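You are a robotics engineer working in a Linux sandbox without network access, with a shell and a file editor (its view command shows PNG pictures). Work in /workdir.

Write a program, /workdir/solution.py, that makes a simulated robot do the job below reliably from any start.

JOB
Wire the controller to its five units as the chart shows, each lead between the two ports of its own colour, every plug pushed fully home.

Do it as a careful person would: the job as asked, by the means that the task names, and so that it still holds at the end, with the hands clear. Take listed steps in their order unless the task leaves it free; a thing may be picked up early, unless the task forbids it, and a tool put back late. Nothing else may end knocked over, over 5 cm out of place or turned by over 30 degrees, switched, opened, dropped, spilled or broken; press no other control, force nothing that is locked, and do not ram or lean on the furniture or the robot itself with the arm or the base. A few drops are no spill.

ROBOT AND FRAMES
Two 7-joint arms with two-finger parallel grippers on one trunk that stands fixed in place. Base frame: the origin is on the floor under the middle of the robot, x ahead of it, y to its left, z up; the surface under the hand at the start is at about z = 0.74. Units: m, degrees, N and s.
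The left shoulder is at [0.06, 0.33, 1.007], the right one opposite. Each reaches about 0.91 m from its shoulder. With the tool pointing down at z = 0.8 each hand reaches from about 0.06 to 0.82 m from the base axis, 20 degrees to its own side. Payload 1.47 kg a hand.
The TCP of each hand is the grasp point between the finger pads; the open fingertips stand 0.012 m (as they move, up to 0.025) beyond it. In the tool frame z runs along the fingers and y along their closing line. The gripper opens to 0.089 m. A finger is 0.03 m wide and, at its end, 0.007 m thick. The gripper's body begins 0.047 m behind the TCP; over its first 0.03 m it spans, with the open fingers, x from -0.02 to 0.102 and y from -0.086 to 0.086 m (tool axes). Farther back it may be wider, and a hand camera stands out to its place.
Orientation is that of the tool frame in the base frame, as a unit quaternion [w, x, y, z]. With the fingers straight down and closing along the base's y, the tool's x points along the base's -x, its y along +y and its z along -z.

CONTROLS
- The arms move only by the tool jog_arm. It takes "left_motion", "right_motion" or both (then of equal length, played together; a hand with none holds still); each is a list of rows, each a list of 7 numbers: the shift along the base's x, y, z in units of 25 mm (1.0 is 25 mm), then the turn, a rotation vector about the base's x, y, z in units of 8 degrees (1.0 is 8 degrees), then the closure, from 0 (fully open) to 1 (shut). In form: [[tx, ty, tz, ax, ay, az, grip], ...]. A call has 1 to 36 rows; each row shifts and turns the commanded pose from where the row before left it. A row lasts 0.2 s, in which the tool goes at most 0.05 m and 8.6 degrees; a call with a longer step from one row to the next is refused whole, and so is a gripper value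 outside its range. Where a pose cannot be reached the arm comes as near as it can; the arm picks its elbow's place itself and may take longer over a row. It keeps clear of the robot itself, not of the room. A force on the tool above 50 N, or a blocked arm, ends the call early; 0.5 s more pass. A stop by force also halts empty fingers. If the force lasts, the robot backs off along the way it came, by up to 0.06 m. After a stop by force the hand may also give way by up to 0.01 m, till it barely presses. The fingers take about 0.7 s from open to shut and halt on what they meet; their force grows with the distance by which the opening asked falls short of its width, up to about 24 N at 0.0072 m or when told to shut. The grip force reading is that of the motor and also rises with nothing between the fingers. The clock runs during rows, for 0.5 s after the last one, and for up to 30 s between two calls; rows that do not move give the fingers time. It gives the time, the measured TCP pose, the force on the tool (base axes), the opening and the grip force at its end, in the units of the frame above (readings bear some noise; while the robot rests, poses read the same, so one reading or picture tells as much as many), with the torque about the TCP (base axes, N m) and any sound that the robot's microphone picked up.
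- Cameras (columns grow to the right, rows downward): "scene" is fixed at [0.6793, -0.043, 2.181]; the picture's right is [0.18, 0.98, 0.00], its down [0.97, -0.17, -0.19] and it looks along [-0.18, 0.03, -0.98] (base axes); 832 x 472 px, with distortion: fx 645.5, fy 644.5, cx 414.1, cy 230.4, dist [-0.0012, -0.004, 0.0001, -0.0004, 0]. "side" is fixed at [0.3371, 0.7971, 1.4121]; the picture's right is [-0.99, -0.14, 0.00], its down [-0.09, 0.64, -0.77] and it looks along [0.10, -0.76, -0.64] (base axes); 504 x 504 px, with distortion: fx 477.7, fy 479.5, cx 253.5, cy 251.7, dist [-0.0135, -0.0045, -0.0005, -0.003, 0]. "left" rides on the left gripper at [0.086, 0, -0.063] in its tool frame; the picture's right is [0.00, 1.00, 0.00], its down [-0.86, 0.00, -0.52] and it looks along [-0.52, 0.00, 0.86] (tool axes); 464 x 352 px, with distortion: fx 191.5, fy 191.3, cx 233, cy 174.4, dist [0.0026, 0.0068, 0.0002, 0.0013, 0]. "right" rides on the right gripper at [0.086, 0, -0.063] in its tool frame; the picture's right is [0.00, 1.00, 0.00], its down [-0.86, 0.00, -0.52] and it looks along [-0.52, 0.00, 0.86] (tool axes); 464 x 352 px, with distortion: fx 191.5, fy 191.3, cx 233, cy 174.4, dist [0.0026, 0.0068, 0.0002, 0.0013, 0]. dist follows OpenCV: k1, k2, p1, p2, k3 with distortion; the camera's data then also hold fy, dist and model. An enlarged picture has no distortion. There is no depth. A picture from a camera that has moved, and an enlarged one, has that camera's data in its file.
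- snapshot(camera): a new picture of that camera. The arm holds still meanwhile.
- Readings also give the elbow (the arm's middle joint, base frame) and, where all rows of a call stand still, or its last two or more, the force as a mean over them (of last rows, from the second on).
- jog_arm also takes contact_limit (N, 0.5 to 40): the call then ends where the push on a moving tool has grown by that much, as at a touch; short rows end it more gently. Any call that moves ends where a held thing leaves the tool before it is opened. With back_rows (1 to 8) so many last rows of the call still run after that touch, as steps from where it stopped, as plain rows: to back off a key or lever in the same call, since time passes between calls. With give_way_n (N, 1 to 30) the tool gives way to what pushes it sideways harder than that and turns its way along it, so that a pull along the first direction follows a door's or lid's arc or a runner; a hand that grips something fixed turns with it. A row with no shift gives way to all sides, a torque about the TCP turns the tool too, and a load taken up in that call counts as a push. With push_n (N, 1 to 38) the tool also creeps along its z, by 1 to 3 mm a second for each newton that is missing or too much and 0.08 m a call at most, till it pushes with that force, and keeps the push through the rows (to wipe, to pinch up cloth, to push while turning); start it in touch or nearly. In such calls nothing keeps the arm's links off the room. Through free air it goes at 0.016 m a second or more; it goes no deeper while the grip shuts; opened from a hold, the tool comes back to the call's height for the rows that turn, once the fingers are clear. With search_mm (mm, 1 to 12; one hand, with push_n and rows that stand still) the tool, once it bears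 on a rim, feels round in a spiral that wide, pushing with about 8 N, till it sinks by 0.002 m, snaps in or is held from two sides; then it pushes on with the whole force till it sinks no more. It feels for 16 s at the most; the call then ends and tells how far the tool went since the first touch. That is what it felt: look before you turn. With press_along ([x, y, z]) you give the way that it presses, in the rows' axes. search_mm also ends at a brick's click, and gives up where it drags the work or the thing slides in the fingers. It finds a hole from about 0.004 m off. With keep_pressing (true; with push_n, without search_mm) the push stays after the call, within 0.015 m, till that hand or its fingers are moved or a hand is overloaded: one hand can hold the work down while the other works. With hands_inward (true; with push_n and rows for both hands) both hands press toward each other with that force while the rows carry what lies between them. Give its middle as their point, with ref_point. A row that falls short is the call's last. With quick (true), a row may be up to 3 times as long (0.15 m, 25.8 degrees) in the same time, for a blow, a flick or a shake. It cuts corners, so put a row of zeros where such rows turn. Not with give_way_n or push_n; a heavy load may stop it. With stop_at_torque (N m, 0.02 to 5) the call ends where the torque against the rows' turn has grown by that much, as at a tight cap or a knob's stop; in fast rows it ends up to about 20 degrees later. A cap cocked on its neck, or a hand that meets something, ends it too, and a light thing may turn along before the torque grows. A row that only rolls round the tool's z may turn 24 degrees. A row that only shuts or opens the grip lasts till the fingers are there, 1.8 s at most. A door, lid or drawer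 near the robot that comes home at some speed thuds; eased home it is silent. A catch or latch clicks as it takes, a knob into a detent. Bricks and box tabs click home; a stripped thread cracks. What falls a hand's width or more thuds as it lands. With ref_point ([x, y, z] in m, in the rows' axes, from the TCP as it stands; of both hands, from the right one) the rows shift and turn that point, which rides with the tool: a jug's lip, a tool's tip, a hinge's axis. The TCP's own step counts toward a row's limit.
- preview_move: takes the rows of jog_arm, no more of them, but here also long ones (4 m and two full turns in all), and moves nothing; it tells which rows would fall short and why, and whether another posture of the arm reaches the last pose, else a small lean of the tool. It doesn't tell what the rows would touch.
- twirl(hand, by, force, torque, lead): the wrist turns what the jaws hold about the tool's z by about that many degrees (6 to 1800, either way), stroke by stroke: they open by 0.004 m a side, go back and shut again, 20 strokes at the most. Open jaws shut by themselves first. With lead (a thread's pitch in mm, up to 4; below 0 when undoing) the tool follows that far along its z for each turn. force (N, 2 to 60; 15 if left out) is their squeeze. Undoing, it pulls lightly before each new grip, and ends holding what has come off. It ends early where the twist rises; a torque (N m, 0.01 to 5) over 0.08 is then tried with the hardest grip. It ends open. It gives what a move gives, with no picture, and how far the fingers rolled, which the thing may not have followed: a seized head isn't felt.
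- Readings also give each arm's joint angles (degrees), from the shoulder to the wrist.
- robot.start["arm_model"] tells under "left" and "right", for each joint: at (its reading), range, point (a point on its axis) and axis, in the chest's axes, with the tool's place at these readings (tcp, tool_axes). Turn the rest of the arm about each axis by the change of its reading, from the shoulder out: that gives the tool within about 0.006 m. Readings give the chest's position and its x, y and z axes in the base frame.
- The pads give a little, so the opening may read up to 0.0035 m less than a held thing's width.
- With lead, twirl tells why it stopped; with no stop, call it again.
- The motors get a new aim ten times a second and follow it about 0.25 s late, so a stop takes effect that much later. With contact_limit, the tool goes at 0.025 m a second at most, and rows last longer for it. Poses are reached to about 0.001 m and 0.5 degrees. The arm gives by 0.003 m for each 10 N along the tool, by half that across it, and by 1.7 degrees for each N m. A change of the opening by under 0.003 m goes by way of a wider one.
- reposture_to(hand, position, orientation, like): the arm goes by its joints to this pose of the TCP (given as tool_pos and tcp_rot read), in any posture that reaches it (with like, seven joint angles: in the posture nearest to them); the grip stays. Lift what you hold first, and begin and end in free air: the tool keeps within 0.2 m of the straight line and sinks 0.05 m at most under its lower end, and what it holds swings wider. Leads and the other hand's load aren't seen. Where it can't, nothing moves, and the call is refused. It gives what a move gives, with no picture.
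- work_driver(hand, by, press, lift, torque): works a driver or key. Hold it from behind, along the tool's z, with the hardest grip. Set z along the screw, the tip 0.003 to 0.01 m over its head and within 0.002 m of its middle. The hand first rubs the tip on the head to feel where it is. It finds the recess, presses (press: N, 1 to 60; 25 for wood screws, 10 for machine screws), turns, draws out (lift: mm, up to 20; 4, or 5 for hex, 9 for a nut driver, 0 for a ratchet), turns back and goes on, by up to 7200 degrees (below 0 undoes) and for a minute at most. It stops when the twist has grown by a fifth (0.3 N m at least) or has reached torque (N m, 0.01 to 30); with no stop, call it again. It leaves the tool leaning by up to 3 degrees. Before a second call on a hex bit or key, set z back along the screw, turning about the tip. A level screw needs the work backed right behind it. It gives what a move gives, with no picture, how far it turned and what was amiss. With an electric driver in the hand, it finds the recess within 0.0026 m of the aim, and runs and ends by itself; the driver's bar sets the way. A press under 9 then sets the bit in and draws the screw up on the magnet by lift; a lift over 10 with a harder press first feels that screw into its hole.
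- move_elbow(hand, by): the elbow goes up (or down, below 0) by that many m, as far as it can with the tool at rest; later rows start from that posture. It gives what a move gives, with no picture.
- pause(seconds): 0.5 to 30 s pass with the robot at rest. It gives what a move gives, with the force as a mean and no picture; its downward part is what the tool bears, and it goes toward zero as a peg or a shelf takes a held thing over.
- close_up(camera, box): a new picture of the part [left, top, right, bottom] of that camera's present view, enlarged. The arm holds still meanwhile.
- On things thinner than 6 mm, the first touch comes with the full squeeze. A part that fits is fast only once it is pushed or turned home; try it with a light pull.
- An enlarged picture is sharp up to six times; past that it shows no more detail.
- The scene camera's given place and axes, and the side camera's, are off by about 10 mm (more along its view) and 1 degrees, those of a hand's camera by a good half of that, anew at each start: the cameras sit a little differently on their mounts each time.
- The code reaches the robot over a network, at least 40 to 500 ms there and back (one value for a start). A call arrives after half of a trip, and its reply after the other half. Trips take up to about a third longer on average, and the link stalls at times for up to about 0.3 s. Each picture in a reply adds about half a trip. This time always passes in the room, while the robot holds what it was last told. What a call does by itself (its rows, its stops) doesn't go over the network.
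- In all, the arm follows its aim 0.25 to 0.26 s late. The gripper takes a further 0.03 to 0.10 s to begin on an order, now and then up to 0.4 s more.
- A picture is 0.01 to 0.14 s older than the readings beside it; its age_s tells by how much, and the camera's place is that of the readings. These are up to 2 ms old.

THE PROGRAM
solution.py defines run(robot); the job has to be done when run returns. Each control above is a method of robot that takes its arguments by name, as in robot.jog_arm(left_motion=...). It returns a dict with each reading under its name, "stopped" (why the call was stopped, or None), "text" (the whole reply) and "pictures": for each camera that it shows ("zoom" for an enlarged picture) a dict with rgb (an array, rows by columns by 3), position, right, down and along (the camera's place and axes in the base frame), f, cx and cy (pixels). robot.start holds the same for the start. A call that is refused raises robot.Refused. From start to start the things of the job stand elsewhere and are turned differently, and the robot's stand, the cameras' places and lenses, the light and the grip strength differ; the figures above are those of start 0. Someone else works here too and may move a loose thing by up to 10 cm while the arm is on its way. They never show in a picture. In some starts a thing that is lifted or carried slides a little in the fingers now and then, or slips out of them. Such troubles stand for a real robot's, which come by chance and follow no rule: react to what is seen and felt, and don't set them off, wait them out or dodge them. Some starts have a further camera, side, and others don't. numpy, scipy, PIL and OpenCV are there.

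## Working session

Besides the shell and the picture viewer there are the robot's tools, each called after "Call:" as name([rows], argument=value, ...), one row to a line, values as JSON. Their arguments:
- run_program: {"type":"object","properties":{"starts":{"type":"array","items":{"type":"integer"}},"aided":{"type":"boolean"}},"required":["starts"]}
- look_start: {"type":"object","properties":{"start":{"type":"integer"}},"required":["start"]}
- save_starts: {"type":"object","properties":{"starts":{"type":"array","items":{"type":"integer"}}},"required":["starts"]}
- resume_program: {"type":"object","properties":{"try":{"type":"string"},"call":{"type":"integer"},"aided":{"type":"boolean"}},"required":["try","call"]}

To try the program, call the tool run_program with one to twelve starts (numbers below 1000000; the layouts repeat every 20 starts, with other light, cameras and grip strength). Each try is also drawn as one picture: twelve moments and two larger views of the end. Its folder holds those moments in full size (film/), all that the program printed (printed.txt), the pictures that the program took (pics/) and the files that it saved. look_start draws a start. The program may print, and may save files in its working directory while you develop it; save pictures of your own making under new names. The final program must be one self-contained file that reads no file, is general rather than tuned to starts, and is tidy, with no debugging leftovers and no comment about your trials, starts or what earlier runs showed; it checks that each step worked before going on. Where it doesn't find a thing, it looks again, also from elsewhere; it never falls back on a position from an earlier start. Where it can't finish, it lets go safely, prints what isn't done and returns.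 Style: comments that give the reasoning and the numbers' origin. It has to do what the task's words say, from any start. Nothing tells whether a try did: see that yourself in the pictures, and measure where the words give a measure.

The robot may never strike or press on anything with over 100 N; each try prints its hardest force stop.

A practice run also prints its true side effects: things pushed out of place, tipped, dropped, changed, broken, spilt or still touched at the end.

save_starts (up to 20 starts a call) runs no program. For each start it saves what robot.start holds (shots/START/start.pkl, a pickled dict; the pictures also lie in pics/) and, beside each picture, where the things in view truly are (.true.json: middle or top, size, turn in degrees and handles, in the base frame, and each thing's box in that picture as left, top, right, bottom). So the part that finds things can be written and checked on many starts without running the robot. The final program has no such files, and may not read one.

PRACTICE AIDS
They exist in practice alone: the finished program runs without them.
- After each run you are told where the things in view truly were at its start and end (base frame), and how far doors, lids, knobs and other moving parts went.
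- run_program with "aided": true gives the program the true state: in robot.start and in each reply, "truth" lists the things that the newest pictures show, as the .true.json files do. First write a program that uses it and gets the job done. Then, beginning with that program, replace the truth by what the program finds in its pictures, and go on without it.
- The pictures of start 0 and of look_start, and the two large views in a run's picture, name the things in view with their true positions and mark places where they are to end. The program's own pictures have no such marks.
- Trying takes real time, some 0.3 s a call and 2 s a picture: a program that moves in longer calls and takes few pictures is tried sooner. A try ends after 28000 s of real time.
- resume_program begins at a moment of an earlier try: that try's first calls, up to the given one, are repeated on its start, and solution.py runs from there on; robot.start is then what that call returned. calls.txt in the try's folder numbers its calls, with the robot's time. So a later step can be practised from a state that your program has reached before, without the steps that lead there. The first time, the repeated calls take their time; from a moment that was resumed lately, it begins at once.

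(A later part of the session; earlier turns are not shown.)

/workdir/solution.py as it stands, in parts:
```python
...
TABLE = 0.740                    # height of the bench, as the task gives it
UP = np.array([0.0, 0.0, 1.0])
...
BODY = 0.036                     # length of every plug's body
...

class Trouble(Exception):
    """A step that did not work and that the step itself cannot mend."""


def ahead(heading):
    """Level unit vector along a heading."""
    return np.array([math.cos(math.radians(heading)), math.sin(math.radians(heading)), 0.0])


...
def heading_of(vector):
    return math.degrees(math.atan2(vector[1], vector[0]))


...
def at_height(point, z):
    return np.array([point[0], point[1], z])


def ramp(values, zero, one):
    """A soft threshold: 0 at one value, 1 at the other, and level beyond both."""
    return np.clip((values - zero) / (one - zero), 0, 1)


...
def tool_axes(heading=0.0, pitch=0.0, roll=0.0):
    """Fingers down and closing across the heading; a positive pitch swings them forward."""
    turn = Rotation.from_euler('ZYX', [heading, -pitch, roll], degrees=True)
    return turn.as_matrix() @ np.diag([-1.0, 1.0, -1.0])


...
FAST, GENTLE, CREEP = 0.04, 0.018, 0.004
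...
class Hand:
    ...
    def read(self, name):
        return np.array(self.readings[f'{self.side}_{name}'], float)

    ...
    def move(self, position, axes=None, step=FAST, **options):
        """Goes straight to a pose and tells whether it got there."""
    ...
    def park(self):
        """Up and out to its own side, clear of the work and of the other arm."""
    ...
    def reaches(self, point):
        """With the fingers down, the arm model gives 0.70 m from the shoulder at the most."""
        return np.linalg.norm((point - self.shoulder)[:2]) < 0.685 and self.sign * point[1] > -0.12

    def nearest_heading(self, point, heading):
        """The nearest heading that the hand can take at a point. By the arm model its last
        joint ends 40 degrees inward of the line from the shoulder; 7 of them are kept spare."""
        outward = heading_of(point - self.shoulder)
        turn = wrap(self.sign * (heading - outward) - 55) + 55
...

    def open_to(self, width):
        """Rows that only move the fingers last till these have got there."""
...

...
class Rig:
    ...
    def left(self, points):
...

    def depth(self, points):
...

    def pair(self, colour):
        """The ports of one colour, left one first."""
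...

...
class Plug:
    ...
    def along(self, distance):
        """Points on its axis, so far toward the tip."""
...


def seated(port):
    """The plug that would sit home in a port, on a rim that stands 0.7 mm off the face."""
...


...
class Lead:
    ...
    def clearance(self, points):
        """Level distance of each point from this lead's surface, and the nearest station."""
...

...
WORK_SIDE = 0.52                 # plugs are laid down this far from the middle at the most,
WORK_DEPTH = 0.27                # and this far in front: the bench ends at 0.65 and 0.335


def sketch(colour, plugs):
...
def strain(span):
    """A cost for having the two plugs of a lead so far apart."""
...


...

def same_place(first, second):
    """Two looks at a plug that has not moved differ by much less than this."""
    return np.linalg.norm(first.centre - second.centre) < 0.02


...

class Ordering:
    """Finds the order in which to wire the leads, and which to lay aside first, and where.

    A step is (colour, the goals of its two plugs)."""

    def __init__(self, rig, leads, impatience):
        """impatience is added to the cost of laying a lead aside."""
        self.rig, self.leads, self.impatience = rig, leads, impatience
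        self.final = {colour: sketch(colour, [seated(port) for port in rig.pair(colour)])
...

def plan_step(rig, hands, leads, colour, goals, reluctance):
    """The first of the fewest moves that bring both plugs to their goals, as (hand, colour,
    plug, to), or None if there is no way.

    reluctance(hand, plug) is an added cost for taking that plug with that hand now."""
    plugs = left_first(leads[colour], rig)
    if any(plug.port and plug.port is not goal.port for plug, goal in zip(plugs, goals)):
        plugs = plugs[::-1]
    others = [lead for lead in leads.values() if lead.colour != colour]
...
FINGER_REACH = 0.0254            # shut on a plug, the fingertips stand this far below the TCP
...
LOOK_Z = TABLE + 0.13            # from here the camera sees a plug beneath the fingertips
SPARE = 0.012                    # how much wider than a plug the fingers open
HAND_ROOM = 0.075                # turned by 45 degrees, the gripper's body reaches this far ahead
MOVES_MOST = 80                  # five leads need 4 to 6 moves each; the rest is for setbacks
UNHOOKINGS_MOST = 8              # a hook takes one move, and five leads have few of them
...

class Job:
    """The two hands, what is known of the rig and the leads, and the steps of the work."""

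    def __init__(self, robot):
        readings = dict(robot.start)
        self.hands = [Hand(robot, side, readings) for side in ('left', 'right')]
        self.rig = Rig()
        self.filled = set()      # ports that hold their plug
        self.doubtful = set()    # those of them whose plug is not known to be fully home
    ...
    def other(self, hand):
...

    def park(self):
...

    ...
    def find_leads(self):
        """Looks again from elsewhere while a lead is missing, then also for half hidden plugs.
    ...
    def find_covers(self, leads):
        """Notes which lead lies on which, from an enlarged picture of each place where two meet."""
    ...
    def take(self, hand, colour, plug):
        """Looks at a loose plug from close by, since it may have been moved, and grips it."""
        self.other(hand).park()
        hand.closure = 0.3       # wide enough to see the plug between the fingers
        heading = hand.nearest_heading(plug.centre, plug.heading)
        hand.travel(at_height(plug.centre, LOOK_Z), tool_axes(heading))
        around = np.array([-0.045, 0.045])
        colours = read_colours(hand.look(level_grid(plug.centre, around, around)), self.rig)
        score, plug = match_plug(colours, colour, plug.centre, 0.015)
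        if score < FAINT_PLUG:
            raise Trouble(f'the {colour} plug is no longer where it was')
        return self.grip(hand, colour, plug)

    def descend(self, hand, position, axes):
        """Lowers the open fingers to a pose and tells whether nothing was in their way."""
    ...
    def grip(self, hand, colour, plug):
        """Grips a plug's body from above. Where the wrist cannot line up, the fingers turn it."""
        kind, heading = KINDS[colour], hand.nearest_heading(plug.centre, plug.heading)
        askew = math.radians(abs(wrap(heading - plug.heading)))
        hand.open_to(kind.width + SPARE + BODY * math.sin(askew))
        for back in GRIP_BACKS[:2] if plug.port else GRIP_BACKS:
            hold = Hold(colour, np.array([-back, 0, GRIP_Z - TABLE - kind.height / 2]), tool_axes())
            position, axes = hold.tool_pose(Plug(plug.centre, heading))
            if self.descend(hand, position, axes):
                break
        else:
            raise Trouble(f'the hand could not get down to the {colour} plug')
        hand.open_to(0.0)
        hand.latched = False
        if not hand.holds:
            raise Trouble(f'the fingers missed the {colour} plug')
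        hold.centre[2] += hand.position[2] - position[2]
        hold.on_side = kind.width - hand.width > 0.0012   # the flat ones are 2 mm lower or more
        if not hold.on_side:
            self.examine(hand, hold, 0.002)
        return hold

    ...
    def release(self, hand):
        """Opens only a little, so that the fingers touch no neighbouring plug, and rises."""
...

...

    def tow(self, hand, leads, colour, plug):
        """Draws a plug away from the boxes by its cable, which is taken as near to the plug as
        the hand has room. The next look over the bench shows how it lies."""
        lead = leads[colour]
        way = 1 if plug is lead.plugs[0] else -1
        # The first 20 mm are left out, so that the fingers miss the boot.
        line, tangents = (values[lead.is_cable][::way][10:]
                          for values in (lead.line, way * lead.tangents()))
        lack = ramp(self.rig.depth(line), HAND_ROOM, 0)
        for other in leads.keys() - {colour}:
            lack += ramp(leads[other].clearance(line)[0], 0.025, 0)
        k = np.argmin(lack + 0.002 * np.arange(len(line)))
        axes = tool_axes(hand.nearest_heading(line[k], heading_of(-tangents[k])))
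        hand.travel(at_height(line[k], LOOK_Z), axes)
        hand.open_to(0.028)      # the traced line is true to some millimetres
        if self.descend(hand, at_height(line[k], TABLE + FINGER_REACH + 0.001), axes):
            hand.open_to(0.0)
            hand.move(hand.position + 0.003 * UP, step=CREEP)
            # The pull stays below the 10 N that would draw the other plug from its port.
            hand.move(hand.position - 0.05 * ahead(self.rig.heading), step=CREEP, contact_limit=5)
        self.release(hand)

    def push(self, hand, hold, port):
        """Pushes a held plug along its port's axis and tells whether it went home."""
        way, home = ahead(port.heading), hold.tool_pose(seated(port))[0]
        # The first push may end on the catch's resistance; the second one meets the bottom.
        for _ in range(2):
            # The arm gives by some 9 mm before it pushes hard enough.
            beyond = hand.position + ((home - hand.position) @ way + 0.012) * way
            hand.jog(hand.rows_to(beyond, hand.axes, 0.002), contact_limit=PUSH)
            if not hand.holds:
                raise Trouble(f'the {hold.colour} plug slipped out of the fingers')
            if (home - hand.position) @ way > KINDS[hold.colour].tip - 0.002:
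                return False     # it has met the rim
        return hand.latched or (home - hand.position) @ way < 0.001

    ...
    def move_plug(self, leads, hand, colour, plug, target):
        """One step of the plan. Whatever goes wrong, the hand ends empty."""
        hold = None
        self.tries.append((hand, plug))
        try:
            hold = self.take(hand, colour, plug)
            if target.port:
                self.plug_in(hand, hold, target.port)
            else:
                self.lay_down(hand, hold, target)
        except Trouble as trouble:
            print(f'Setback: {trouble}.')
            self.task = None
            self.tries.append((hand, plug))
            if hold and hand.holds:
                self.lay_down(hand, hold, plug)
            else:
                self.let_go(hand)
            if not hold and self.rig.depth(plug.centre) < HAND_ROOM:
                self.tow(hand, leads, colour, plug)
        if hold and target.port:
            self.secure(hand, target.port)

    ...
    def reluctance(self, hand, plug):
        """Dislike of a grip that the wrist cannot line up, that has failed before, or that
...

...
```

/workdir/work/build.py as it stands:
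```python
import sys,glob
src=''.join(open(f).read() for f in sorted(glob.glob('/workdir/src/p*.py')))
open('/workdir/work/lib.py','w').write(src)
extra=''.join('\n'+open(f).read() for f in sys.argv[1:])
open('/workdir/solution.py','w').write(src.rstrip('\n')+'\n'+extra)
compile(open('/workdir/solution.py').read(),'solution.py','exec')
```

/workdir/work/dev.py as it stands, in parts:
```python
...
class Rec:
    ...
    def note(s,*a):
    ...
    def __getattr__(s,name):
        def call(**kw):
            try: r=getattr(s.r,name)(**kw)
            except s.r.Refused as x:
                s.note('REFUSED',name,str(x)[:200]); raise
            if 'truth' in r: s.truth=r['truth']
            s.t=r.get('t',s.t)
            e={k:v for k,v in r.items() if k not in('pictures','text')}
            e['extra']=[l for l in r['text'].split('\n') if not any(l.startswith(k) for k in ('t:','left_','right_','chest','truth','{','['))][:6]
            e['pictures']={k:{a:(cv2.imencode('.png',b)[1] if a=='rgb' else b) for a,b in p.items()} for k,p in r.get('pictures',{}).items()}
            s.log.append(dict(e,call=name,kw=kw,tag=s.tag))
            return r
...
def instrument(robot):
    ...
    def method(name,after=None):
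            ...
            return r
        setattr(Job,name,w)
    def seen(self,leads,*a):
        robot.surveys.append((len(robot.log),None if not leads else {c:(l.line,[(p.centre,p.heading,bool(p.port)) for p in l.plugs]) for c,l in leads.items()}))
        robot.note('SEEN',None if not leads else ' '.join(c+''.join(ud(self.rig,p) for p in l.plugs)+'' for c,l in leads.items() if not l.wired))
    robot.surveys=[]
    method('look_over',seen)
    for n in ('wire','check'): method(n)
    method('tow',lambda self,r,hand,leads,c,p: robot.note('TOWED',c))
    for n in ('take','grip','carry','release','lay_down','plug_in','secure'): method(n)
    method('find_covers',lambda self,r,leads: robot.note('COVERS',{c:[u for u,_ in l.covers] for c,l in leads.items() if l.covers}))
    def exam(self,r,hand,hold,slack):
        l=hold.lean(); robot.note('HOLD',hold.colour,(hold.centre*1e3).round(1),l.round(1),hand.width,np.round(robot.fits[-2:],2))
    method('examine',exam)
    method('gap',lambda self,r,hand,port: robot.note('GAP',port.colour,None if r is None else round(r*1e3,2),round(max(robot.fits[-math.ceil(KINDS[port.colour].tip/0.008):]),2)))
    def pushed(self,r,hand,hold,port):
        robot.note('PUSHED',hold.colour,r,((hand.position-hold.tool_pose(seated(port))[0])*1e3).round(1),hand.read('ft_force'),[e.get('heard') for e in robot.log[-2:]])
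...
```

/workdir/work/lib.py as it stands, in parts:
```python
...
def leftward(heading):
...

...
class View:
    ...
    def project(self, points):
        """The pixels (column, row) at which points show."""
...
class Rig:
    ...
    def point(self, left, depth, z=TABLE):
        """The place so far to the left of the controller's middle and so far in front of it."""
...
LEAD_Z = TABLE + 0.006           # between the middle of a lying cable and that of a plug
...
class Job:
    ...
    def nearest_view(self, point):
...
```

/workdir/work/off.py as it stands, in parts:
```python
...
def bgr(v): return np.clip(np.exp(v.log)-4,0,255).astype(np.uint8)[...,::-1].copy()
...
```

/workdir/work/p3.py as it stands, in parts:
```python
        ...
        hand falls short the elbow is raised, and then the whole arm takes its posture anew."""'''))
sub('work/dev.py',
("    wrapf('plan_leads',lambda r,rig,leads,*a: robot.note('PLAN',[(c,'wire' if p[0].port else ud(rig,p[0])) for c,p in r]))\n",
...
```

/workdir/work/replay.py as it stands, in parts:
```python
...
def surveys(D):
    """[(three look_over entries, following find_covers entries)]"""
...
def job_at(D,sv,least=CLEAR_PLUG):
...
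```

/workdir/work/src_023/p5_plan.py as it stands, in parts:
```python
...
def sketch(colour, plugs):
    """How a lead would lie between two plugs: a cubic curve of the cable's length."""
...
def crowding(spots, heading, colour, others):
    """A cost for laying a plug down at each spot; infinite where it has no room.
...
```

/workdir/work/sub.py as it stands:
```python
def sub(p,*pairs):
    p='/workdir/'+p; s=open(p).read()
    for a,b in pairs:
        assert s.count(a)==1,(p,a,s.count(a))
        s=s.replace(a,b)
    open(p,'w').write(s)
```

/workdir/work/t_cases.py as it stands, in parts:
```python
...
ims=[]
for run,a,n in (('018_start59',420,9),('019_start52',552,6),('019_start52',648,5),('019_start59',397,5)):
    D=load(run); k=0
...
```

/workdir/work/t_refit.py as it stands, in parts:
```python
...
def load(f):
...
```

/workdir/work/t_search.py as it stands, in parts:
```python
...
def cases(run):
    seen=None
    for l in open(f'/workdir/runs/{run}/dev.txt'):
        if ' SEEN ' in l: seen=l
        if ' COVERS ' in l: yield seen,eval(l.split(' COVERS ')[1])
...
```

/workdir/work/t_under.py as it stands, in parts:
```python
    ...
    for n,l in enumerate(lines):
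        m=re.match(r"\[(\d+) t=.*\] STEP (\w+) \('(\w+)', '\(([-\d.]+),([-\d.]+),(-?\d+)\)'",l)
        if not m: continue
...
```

View /workdir/work/m.png

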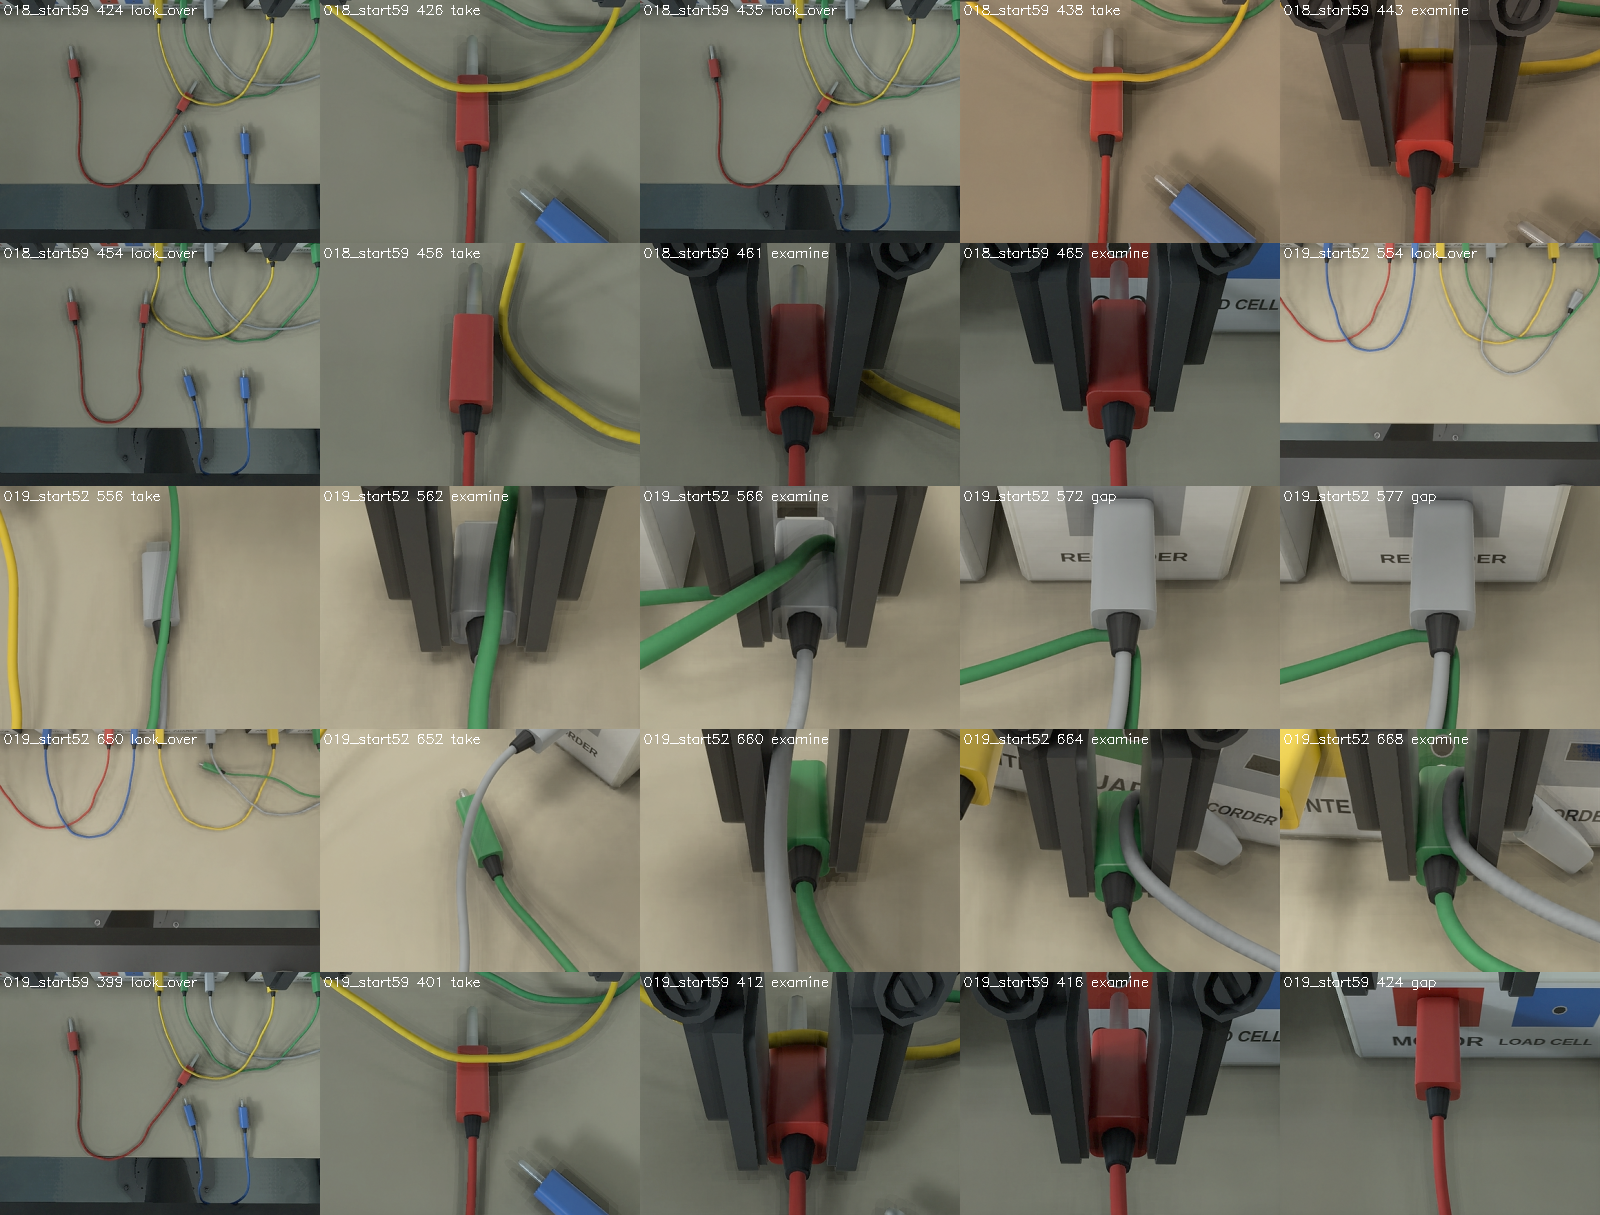

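```bash
cd /workdir && ls src
cd work && python3 - <<'E'
from sub import sub
import glob
p0,p5,p6=[[f for f in glob.glob('/workdir/src/p*.py') if s in open(f).read()][0][len('/workdir/'):] for s in ('class Trouble','def plan_step','class Job')]
print(p0,p5,p6)
sub(p0,('''    """A step that did not work and that the step itself cannot mend."""
''','''    """A step that did not work and that the step itself cannot mend."""


class NoRoom(Trouble):
    """A plug cannot be gripped where it lies."""
'''))
sub(p5,('''WORK_DEPTH = 0.27                # and this far in front: the bench ends at 0.65 and 0.335
''','''WORK_DEPTH = 0.27                # and this far in front: the bench ends at 0.65 and 0.335
HAND_ROOM = 0.075                # turned by 45 degrees, the gripper's body reaches this far ahead
'''),
('''def same_place(first, second):''','''def room(points, leads):
    """Level distance of each point from the nearest of these leads, up to 0.1 m."""
    gaps = [lead.clearance(points)[0] for lead in leads]
    return np.min([np.full(points.shape[:-1], 0.1), *gaps], 0)


def under_cable(leads, colour, plug):
    """Whether a cable that comes from a port would be caught between the fingers with a plug."""
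    held_fast = [lead for lead in leads.values()
                 if lead.colour != colour and any(end.port for end in lead.plugs)]
    return room(plug.along(np.linspace(-BODY / 2, BODY / 2, 7)), held_fast).min() < 0.007


def same_place(first, second):'''),
('''class Ordering:''','''def plan_towing(rig, leads, colour, plug):
    """How to draw a plug into the clear, as (point on its cable, heading there, pull)."""
    def cramped(points):
        return ramp(rig.depth(points), HAND_ROOM, 0) + ramp(rig.depth(points), WORK_DEPTH, 0.335)

    lead = leads[colour]
    others = [other for other in leads.values() if other is not lead]
    way, twin = (1, lead.plugs[1]) if plug is lead.plugs[0] else (-1, lead.plugs[0])
    # The cable is taken as near to the plug as the hand has room: from 20 mm behind the boot,
    # which the fingers must miss, to 140 mm, beyond which the plug would hardly follow.
    line, tangents = (values[lead.is_cable][::way][10:70]
                      for values in (lead.line, way * lead.tangents()))
    k = np.argmin(ramp(room(line, others), 0.025, 0) + cramped(line) + np.linspace(0, 0.3, 60))
    # A cable follows a pull best along its own line, and a push not at all.
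    turns = np.arange(-90, 91, 15)
    pulls = 0.05 * np.array([ahead(heading_of(tangents[k]) + turn) for turn in turns])
    spots = plug.centre + pulls
    bodies = plug.along(np.linspace(-BODY / 2, BODY / 2, 7)) + pulls[:, None]
    span = np.linalg.norm((spots - twin.centre)[:, :2], axis=1)
    cost = (abs(turns) / 90 + 2 * ramp(room(bodies, others).min(1), 0.03, 0)
            + np.minimum(strain(span), 2) + 10 * cramped(spots))
    return line[k], heading_of(-tangents[k]), pulls[cost.argmin()]


class Ordering:'''))
s=open('/workdir/'+p6).read()
a=s.index('    def tow('); b=s.index('    def push(')
sub(p6,('''HAND_ROOM = 0.075                # turned by 45 degrees, the gripper's body reaches this far ahead
''',''),
(s[a:b],'''    def tow(self, hand, point, heading, pull):
        """Draws a cable over the bench. The next look from above shows where its plug has got."""
        axes = tool_axes(hand.nearest_heading(point, heading))
        if not hand.move(at_height(point, LOOK_Z), axes):
            return
        hand.open_to(0.028)      # the traced line is true to some millimetres
        if self.descend(hand, at_height(point, TABLE + FINGER_REACH + 0.001), axes):
            hand.open_to(0.0)
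            hand.move(hand.position + 0.003 * UP, step=CREEP)
            # The pull stays below the 10 N that would draw the other plug from its port.
            hand.move(hand.position + pull, step=CREEP, contact_limit=5)
        self.release(hand)

'''),
('''        self.other(hand).park()
        hand.closure = 0.3 ''','''        hand.closure = 0.3 '''),
('''            raise Trouble(f'the hand could not get down''','''            raise NoRoom(f'the hand could not get down'''),
('''        hold = None
        self.tries.append((hand, plug))
        try:
            hold = self.take''','''        self.other(hand).park()
        hold, again = None, any(same_place(plug, old) for _, old in self.tries[-1:])
        self.tries.append((hand, plug))
        try:
            if under_cable(leads, colour, plug) and not again:
                raise NoRoom(f'a cable runs across the {colour} plug')
            hold = self.take'''),
('''            if not hold and self.rig.depth(plug.centre) < HAND_ROOM:
                self.tow(hand, leads, colour, plug)
''','''            if isinstance(trouble, NoRoom):
                self.tow(hand, *plan_towing(self.rig, leads, colour, plug))
'''))
E
cd .. && python3 work/build.py && diff work/solution_024.py solution.py; awk 'length>100' solution.py
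```

```text
p0_head.py
p1_view.py
p2_hand.py
p3_ports.py
p4_leads.py
p5_plan.py
p6_job.py
src/p0_head.py src/p5_plan.py src/p6_job.py
61a62,65
> class NoRoom(Trouble):
>     """A plug cannot be gripped where it lies."""
> 
> 
950a955
> HAND_ROOM = 0.075                # turned by 45 degrees, the gripper's body reaches this far ahead
996a1002,1014
> def room(points, leads):
>     """Level distance of each point from the nearest of these leads, up to 0.1 m."""
>     gaps = [lead.clearance(points)[0] for lead in leads]
>     return np.min([np.full(points.shape[:-1], 0.1), *gaps], 0)
> 
> 
> def under_cable(leads, colour, plug):
>     """Whether a cable that comes from a port would be caught between the fingers with a plug."""
>     held_fast = [lead for lead in leads.values()
>                  if lead.colour != colour and any(end.port for end in lead.plugs)]
>     return room(plug.along(np.linspace(-BODY / 2, BODY / 2, 7)), held_fast).min() < 0.007
> 
> 
1075a1094,1117
> def plan_towing(rig, leads, colour, plug):
>     """How to draw a plug into the clear, as (point on its cable, heading there, pull)."""
>     def cramped(points):
>         return ramp(rig.depth(points), HAND_ROOM, 0) + ramp(rig.depth(points), WORK_DEPTH, 0.335)
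> 
>     lead = leads[colour]
>     others = [other for other in leads.values() if other is not lead]
>     way, twin = (1, lead.plugs[1]) if plug is lead.plugs[0] else (-1, lead.plugs[0])
>     # The cable is taken as near to the plug as the hand has room: from 20 mm behind the boot,
>     # which the fingers must miss, to 140 mm, beyond which the plug would hardly follow.
>     line, tangents = (values[lead.is_cable][::way][10:70]
>                       for values in (lead.line, way * lead.tangents()))
>     k = np.argmin(ramp(room(line, others), 0.025, 0) + cramped(line) + np.linspace(0, 0.3, 60))
>     # A cable follows a pull best along its own line, and a push not at all.
>     turns = np.arange(-90, 91, 15)
>     pulls = 0.05 * np.array([ahead(heading_of(tangents[k]) + turn) for turn in turns])
>     spots = plug.centre + pulls
>     bodies = plug.along(np.linspace(-BODY / 2, BODY / 2, 7)) + pulls[:, None]
>     span = np.linalg.norm((spots - twin.centre)[:, :2], axis=1)
>     cost = (abs(turns) / 90 + 2 * ramp(room(bodies, others).min(1), 0.03, 0)
>             + np.minimum(strain(span), 2) + 10 * cramped(spots))
>     return line[k], heading_of(-tangents[k]), pulls[cost.argmin()]
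> 
> 
1255d1296
< HAND_ROOM = 0.075                # turned by 45 degrees, the gripper's body reaches this far ahead
1443d1483
<         self.other(hand).park()
1474c1514
<             raise Trouble(f'the hand could not get down to the {colour} plug')
---
>             raise NoRoom(f'the hand could not get down to the {colour} plug')
1516,1529c1556,1560
<     def tow(self, hand, leads, colour, plug):
<         """Draws a plug away from the boxes by its cable, which is taken as near to the plug as
<         the hand has room. The next look over the bench shows how it lies."""
<         lead = leads[colour]
<         way = 1 if plug is lead.plugs[0] else -1
<         # The first 20 mm are left out, so that the fingers miss the boot.
<         line, tangents = (values[lead.is_cable][::way][10:]
<                           for values in (lead.line, way * lead.tangents()))
<         lack = ramp(self.rig.depth(line), HAND_ROOM, 0)
<         for other in leads.keys() - {colour}:
<             lack += ramp(leads[other].clearance(line)[0], 0.025, 0)
<         k = np.argmin(lack + 0.002 * np.arange(len(line)))
<         axes = tool_axes(hand.nearest_heading(line[k], heading_of(-tangents[k])))
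<         hand.travel(at_height(line[k], LOOK_Z), axes)
---
>     def tow(self, hand, point, heading, pull):
>         """Draws a cable over the bench. The next look from above shows where its plug has got."""
>         axes = tool_axes(hand.nearest_heading(point, heading))
>         if not hand.move(at_height(point, LOOK_Z), axes):
>             return
1531c1562
<         if self.descend(hand, at_height(line[k], TABLE + FINGER_REACH + 0.001), axes):
---
>         if self.descend(hand, at_height(point, TABLE + FINGER_REACH + 0.001), axes):
1535c1566
<             hand.move(hand.position - 0.05 * ahead(self.rig.heading), step=CREEP, contact_limit=5)
---
>             hand.move(hand.position + pull, step=CREEP, contact_limit=5)
1602c1633,1634
<         hold = None
---
>         self.other(hand).park()
>         hold, again = None, any(same_place(plug, old) for _, old in self.tries[-1:])
1604a1637,1638
>             if under_cable(leads, colour, plug) and not again:
>                 raise NoRoom(f'a cable runs across the {colour} plug')
1618,1619c1652,1653
<             if not hold and self.rig.depth(plug.centre) < HAND_ROOM:
<                 self.tow(hand, leads, colour, plug)
---
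>             if isinstance(trouble, NoRoom):
>                 self.tow(hand, *plan_towing(self.rig, leads, colour, plug))
```

```bash
cd /workdir/work && python3 - <<'E'
from sub import sub
sub('src/p5_plan.py',('''    k = np.argmin(ramp(room(line, others), 0.025, 0) + cramped(line) + np.linspace(0, 0.3, 60))
''','''    lack = ramp(room(line, others), 0.025, 0) + cramped(line)
    k = np.argmin(lack + 0.005 * np.arange(len(line)))
'''))
E
cd .. && python3 work/build.py && cd work && cat > t_tow.py <<'E'
from replay import *
import re
cases=[('018_start59',425),('019_start52',555),('019_start52',651),('019_start52',803),('019_start59',400),('018_start57',448),('023_start67',628)]
for run in ('023_start62','023_start66','023_start67','023_start68','023_start76','023_start78'):
    last=None
    for l in open(f'/workdir/runs/{run}/dev.txt'):
        if ' STEP ' in l: last=int(l[1:l.index(' ')])
        if 'TOWED' in l: cases.append((run,last))
cases+=[('023_start62',140),('023_start62',120),('023_start62',710)]
ims=[]
for run,i in cases:
    D=load(run); sv=[s for s in surveys(D) if s[0]<i][-1]; job,leads=job_at(D,sv); rig=job.rig
    l=[l for l in open(f'/workdir/runs/{run}/dev.txt') if l.startswith(f'[{i} ') and 'STEP' in l][-1]
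    m=re.match(r"\[(\d+) t=.*\] STEP (\w+) \('(\w+)', '\(([-\d.]+),([-\d.]+),(-?\d+)\)'",l)
    c=m[2]; at=rig.point(float(m[4]),float(m[5]),LEAD_Z)
    if c not in leads: print('unseen',run,i); continue
    plug=min(leads[c].plugs,key=lambda p:np.linalg.norm(p.centre-at))
    p,h,pull=plan_towing(rig,leads,c,plug)
    v=job.nearest_view(plug.centre).view; im=np.uint8(255*(bgr(v)/255)**0.7); s=3
    im=cv2.resize(im,None,fx=s,fy=s,interpolation=cv2.INTER_CUBIC)
    P=lambda x: tuple(int(q) for q in v.project(x)*s)
    cv2.arrowedLine(im,P(p),P(p+pull),(255,0,255),2); cv2.line(im,P(p-0.02*leftward(h)),P(p+0.02*leftward(h)),(0,0,0),2); cv2.circle(im,P(plug.centre),4,(255,255,255),-1)
    im=cv2.getRectSubPix(im,(560,520),tuple(float(q) for q in P(p))); im=np.ascontiguousarray(cv2.resize(im[::-1,::-1],(320,297),interpolation=cv2.INTER_AREA))
    cv2.putText(im,f'{run} {i} {c} {under_cable(leads,c,plug)}',(3,290),0,0.45,(255,255,255),1); ims.append(im)
while len(ims)%5: ims.append(ims[0]*0)
cv2.imwrite('m.png',np.vstack([np.hstack(ims[k:k+5]) for k in range(0,len(ims),5)]))
E
python3 t_tow.py
```

```text
Traceback (most recent call last):
  File "/workdir/work/t_tow.py", line 13, in <module>
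    l=[l for l in open(f'/workdir/runs/{run}/dev.txt') if l.startswith(f'[{i} ') and 'STEP' in l][-1]
      ~~~~~~~~~~~~~~~~~~~~~~~~~~~~~~~~~~~~~~~~~~~~~~~~~~~~~~~~~~~~~~~~~~~~~~~~~~~~~~~~~~~~~~~~~~~^^^^
IndexError: list index out of range
```

View /workdir/work/m.png

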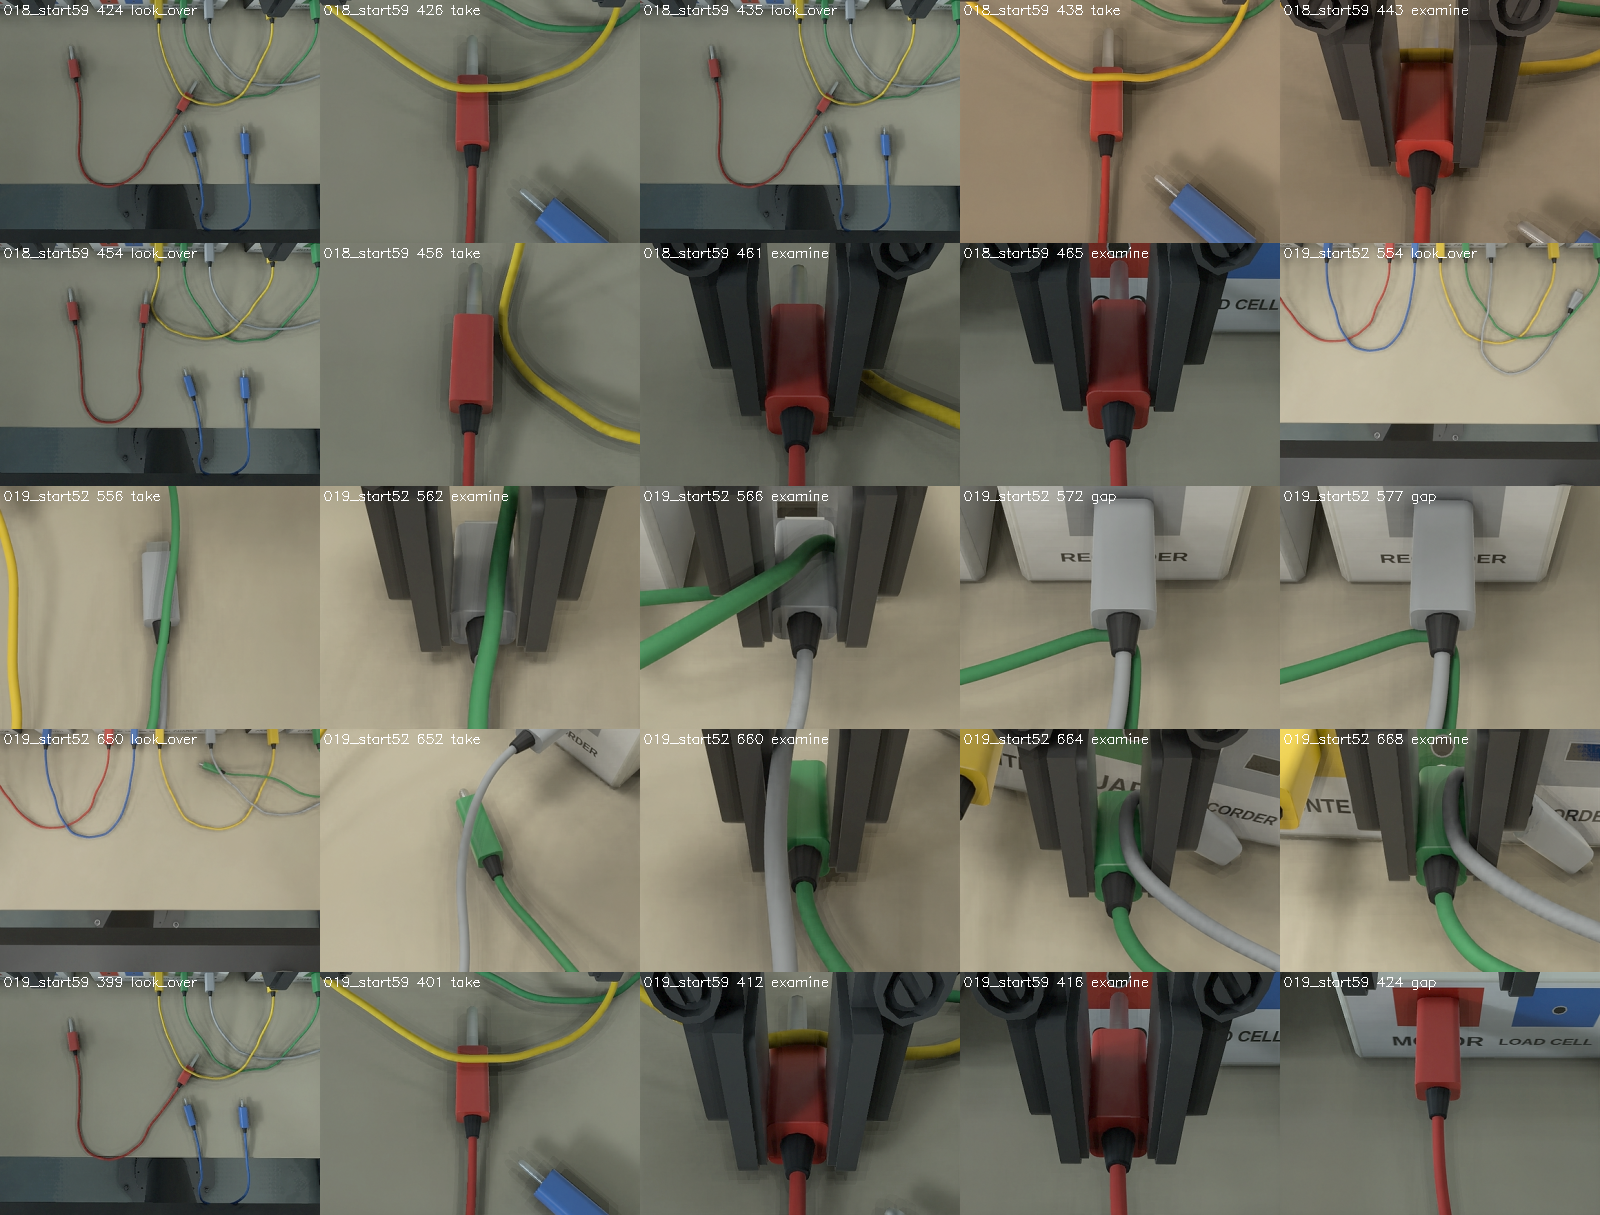

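```bash
cd /workdir/work && sed -i "s/('019_start52',803)/('019_start52',800)/" t_tow.py && python3 t_tow.py
```

```text
(no output)
```

View /workdir/work/m.png

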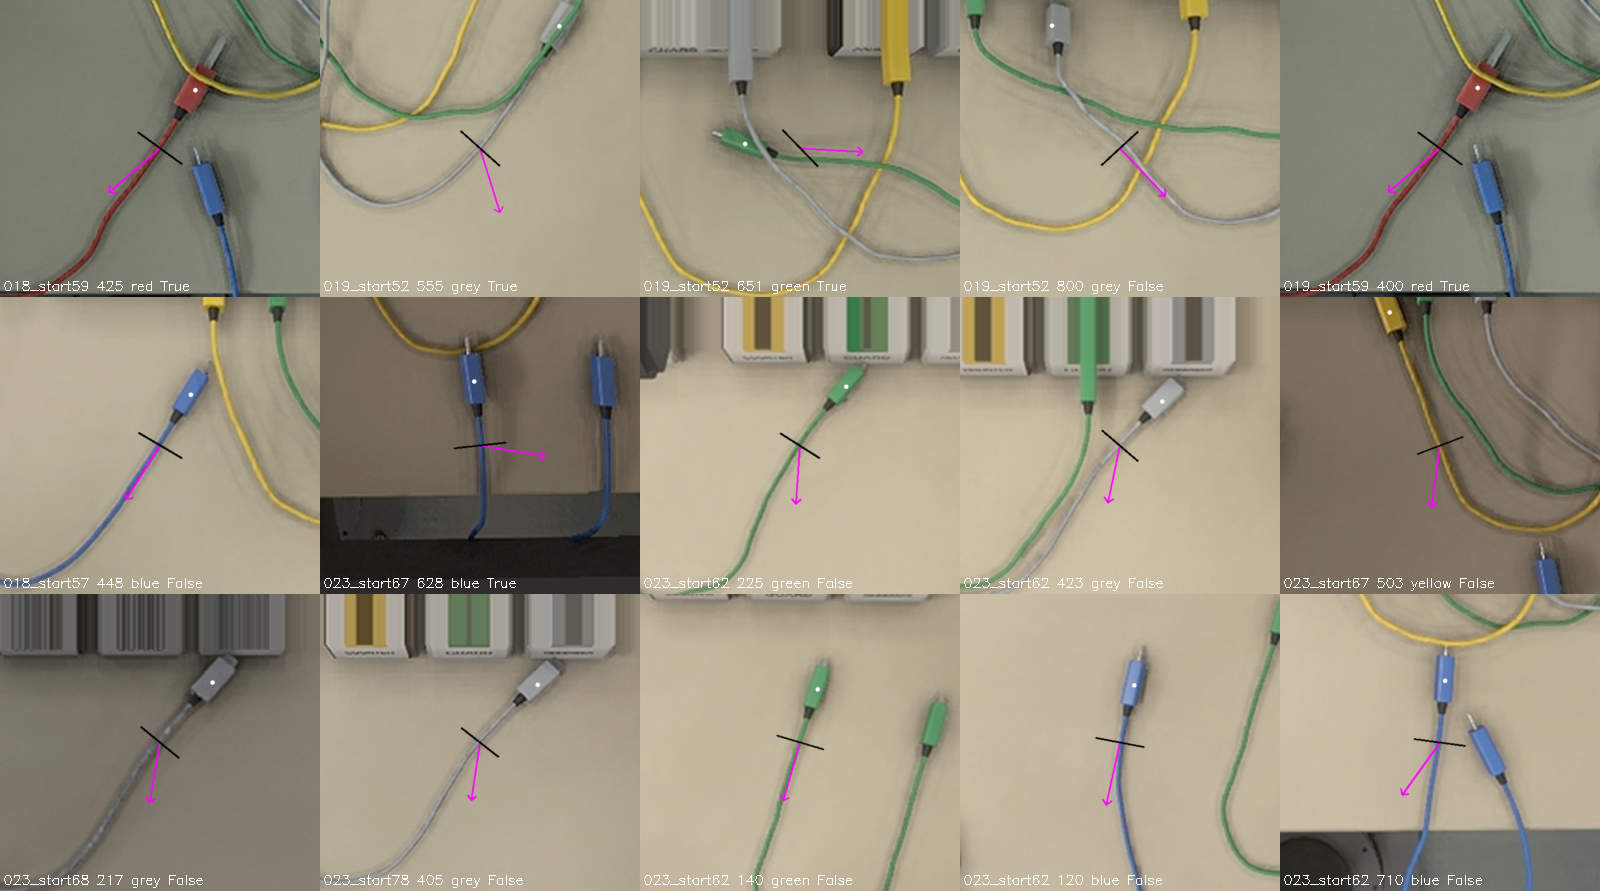

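```bash
cd /workdir/work && python3 - <<'E'
from sub import sub
sub('src/p5_plan.py',('''    return room(plug.along(np.linspace(-BODY / 2, BODY / 2, 7)), held_fast).min() < 0.007
''','''    gripped = plug.along(np.linspace(-BODY / 2, BODY / 3, 7))   # the stretch that fingers cover
    return room(gripped, held_fast).min() < 0.007               # about half a body's width
'''),
('''np.minimum(strain(span), 2) + 10 * cramped(spots))''','''np.minimum(5 * strain(span), 3) + 10 * cramped(spots))'''))
sub('work/dev.py',('''    method('tow',lambda self,r,hand,leads,c,p: robot.note('TOWED',c))''','''    method('tow',lambda self,r,hand,p,h,pull: robot.note('TOWED',p,round(h),pull,hand.position))'''),
('''            s.t=r.get('t',s.t)
''','''            s.t=r.get('t',s.t)
            if r.get('stopped') and 'as much as was asked' not in str(r['stopped']): s.note('STOPPED',s.tag,str(r['stopped'])[:200])
            if 'pop' in str(r.get('heard')): s.note('POP',s.tag)
'''))
E
cat > e14.py <<'E'
# stress variant: takes are refused now and then, and leads are wired across loose plugs on purpose
_real2=run
def run(robot):
    pick=int(robot.start['left_tool_pos'][0]*1e4); S=dict(n=pick,made=0)
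    globals()['MOVES_MOST']=60; globals()['ROUNDS_MOST']=2
    real=Job.move_plug; grip=Job.grip
    def fake(self,hand,colour,plug):
        if not plug.port and not S.get('quiet'):
            S['n']+=1
            if S['n']%7==0: raise NoRoom('fake')
        return grip(self,hand,colour,plug)
    Job.grip=fake
    def move_plug(self,leads,hand,colour,plug,target):
        rig=self.rig; note=hand.robot.note
        if hand.robot.t>1900: self.moves=999
        if target.port and any(p.port for p in leads[colour].plugs) and S['made']<2:
            final=sketch(colour,[seated(p) for p in rig.pair(colour)]); best=(np.inf,)
            want=(0.11,0.18)[(pick+S['made'])%2]
            spots=np.array([at_height(p,LEAD_Z) for p in final.line[final.is_cable]])
            self.find_covers(leads)
            for c,m in leads.items():
                if c==colour or any(p.port for p in m.plugs) or m.covers: continue
                others=[l for l in leads.values() if l is not m]
                cr=crowding(spots,rig.heading,c,others)
                for p,twin in (m.plugs,m.plugs[::-1]):
                    span=np.linalg.norm((spots-twin.centre)[:,:2],axis=1); same=np.sign(rig.left(spots)-rig.left(twin.centre))==np.sign(rig.left(p.centre)-rig.left(twin.centre))
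                    cost=cr+10*abs(rig.depth(spots)-want)+np.where((span>0.09)&(span<0.29)&same&(rig.depth(spots)>0.085),0,np.inf)
                    k=cost.argmin()
                    for h in self.hands:
                        if h.reaches(p.centre) and h.reaches(spots[k]) and cost[k]+self.reluctance(h,p)<best[0]: best=(cost[k]+self.reluctance(h,p),h,c,p,spots[k])
            if best[0]<5:
                S['made']+=1; S['quiet']=True; _,h,c,p,spot=best; note('BAIT',c,round(rig.left(spot),3),round(rig.depth(spot),3))
                real(self,leads,h,c,p,Plug(spot,h.nearest_heading(spot,rig.heading)))
                leads=self.find_leads()
                if colour in leads:
                    plug=[q for q in leads[colour].plugs if not q.port][0]
                    real(self,leads,hand,colour,plug,target)
                S['quiet']=False; self.task=None
                return
        real(self,leads,hand,colour,plug,target)
    Job.move_plug=move_plug
    _real2(robot)
E
cd .. && python3 work/build.py work/dev.py work/e11.py work/e14.py && python3 -m pyflakes solution.py 2>&1 | head; python3 -c "import solution"; rm -rf __pycache__
```

```text
python3.13: No module named pyflakes
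```

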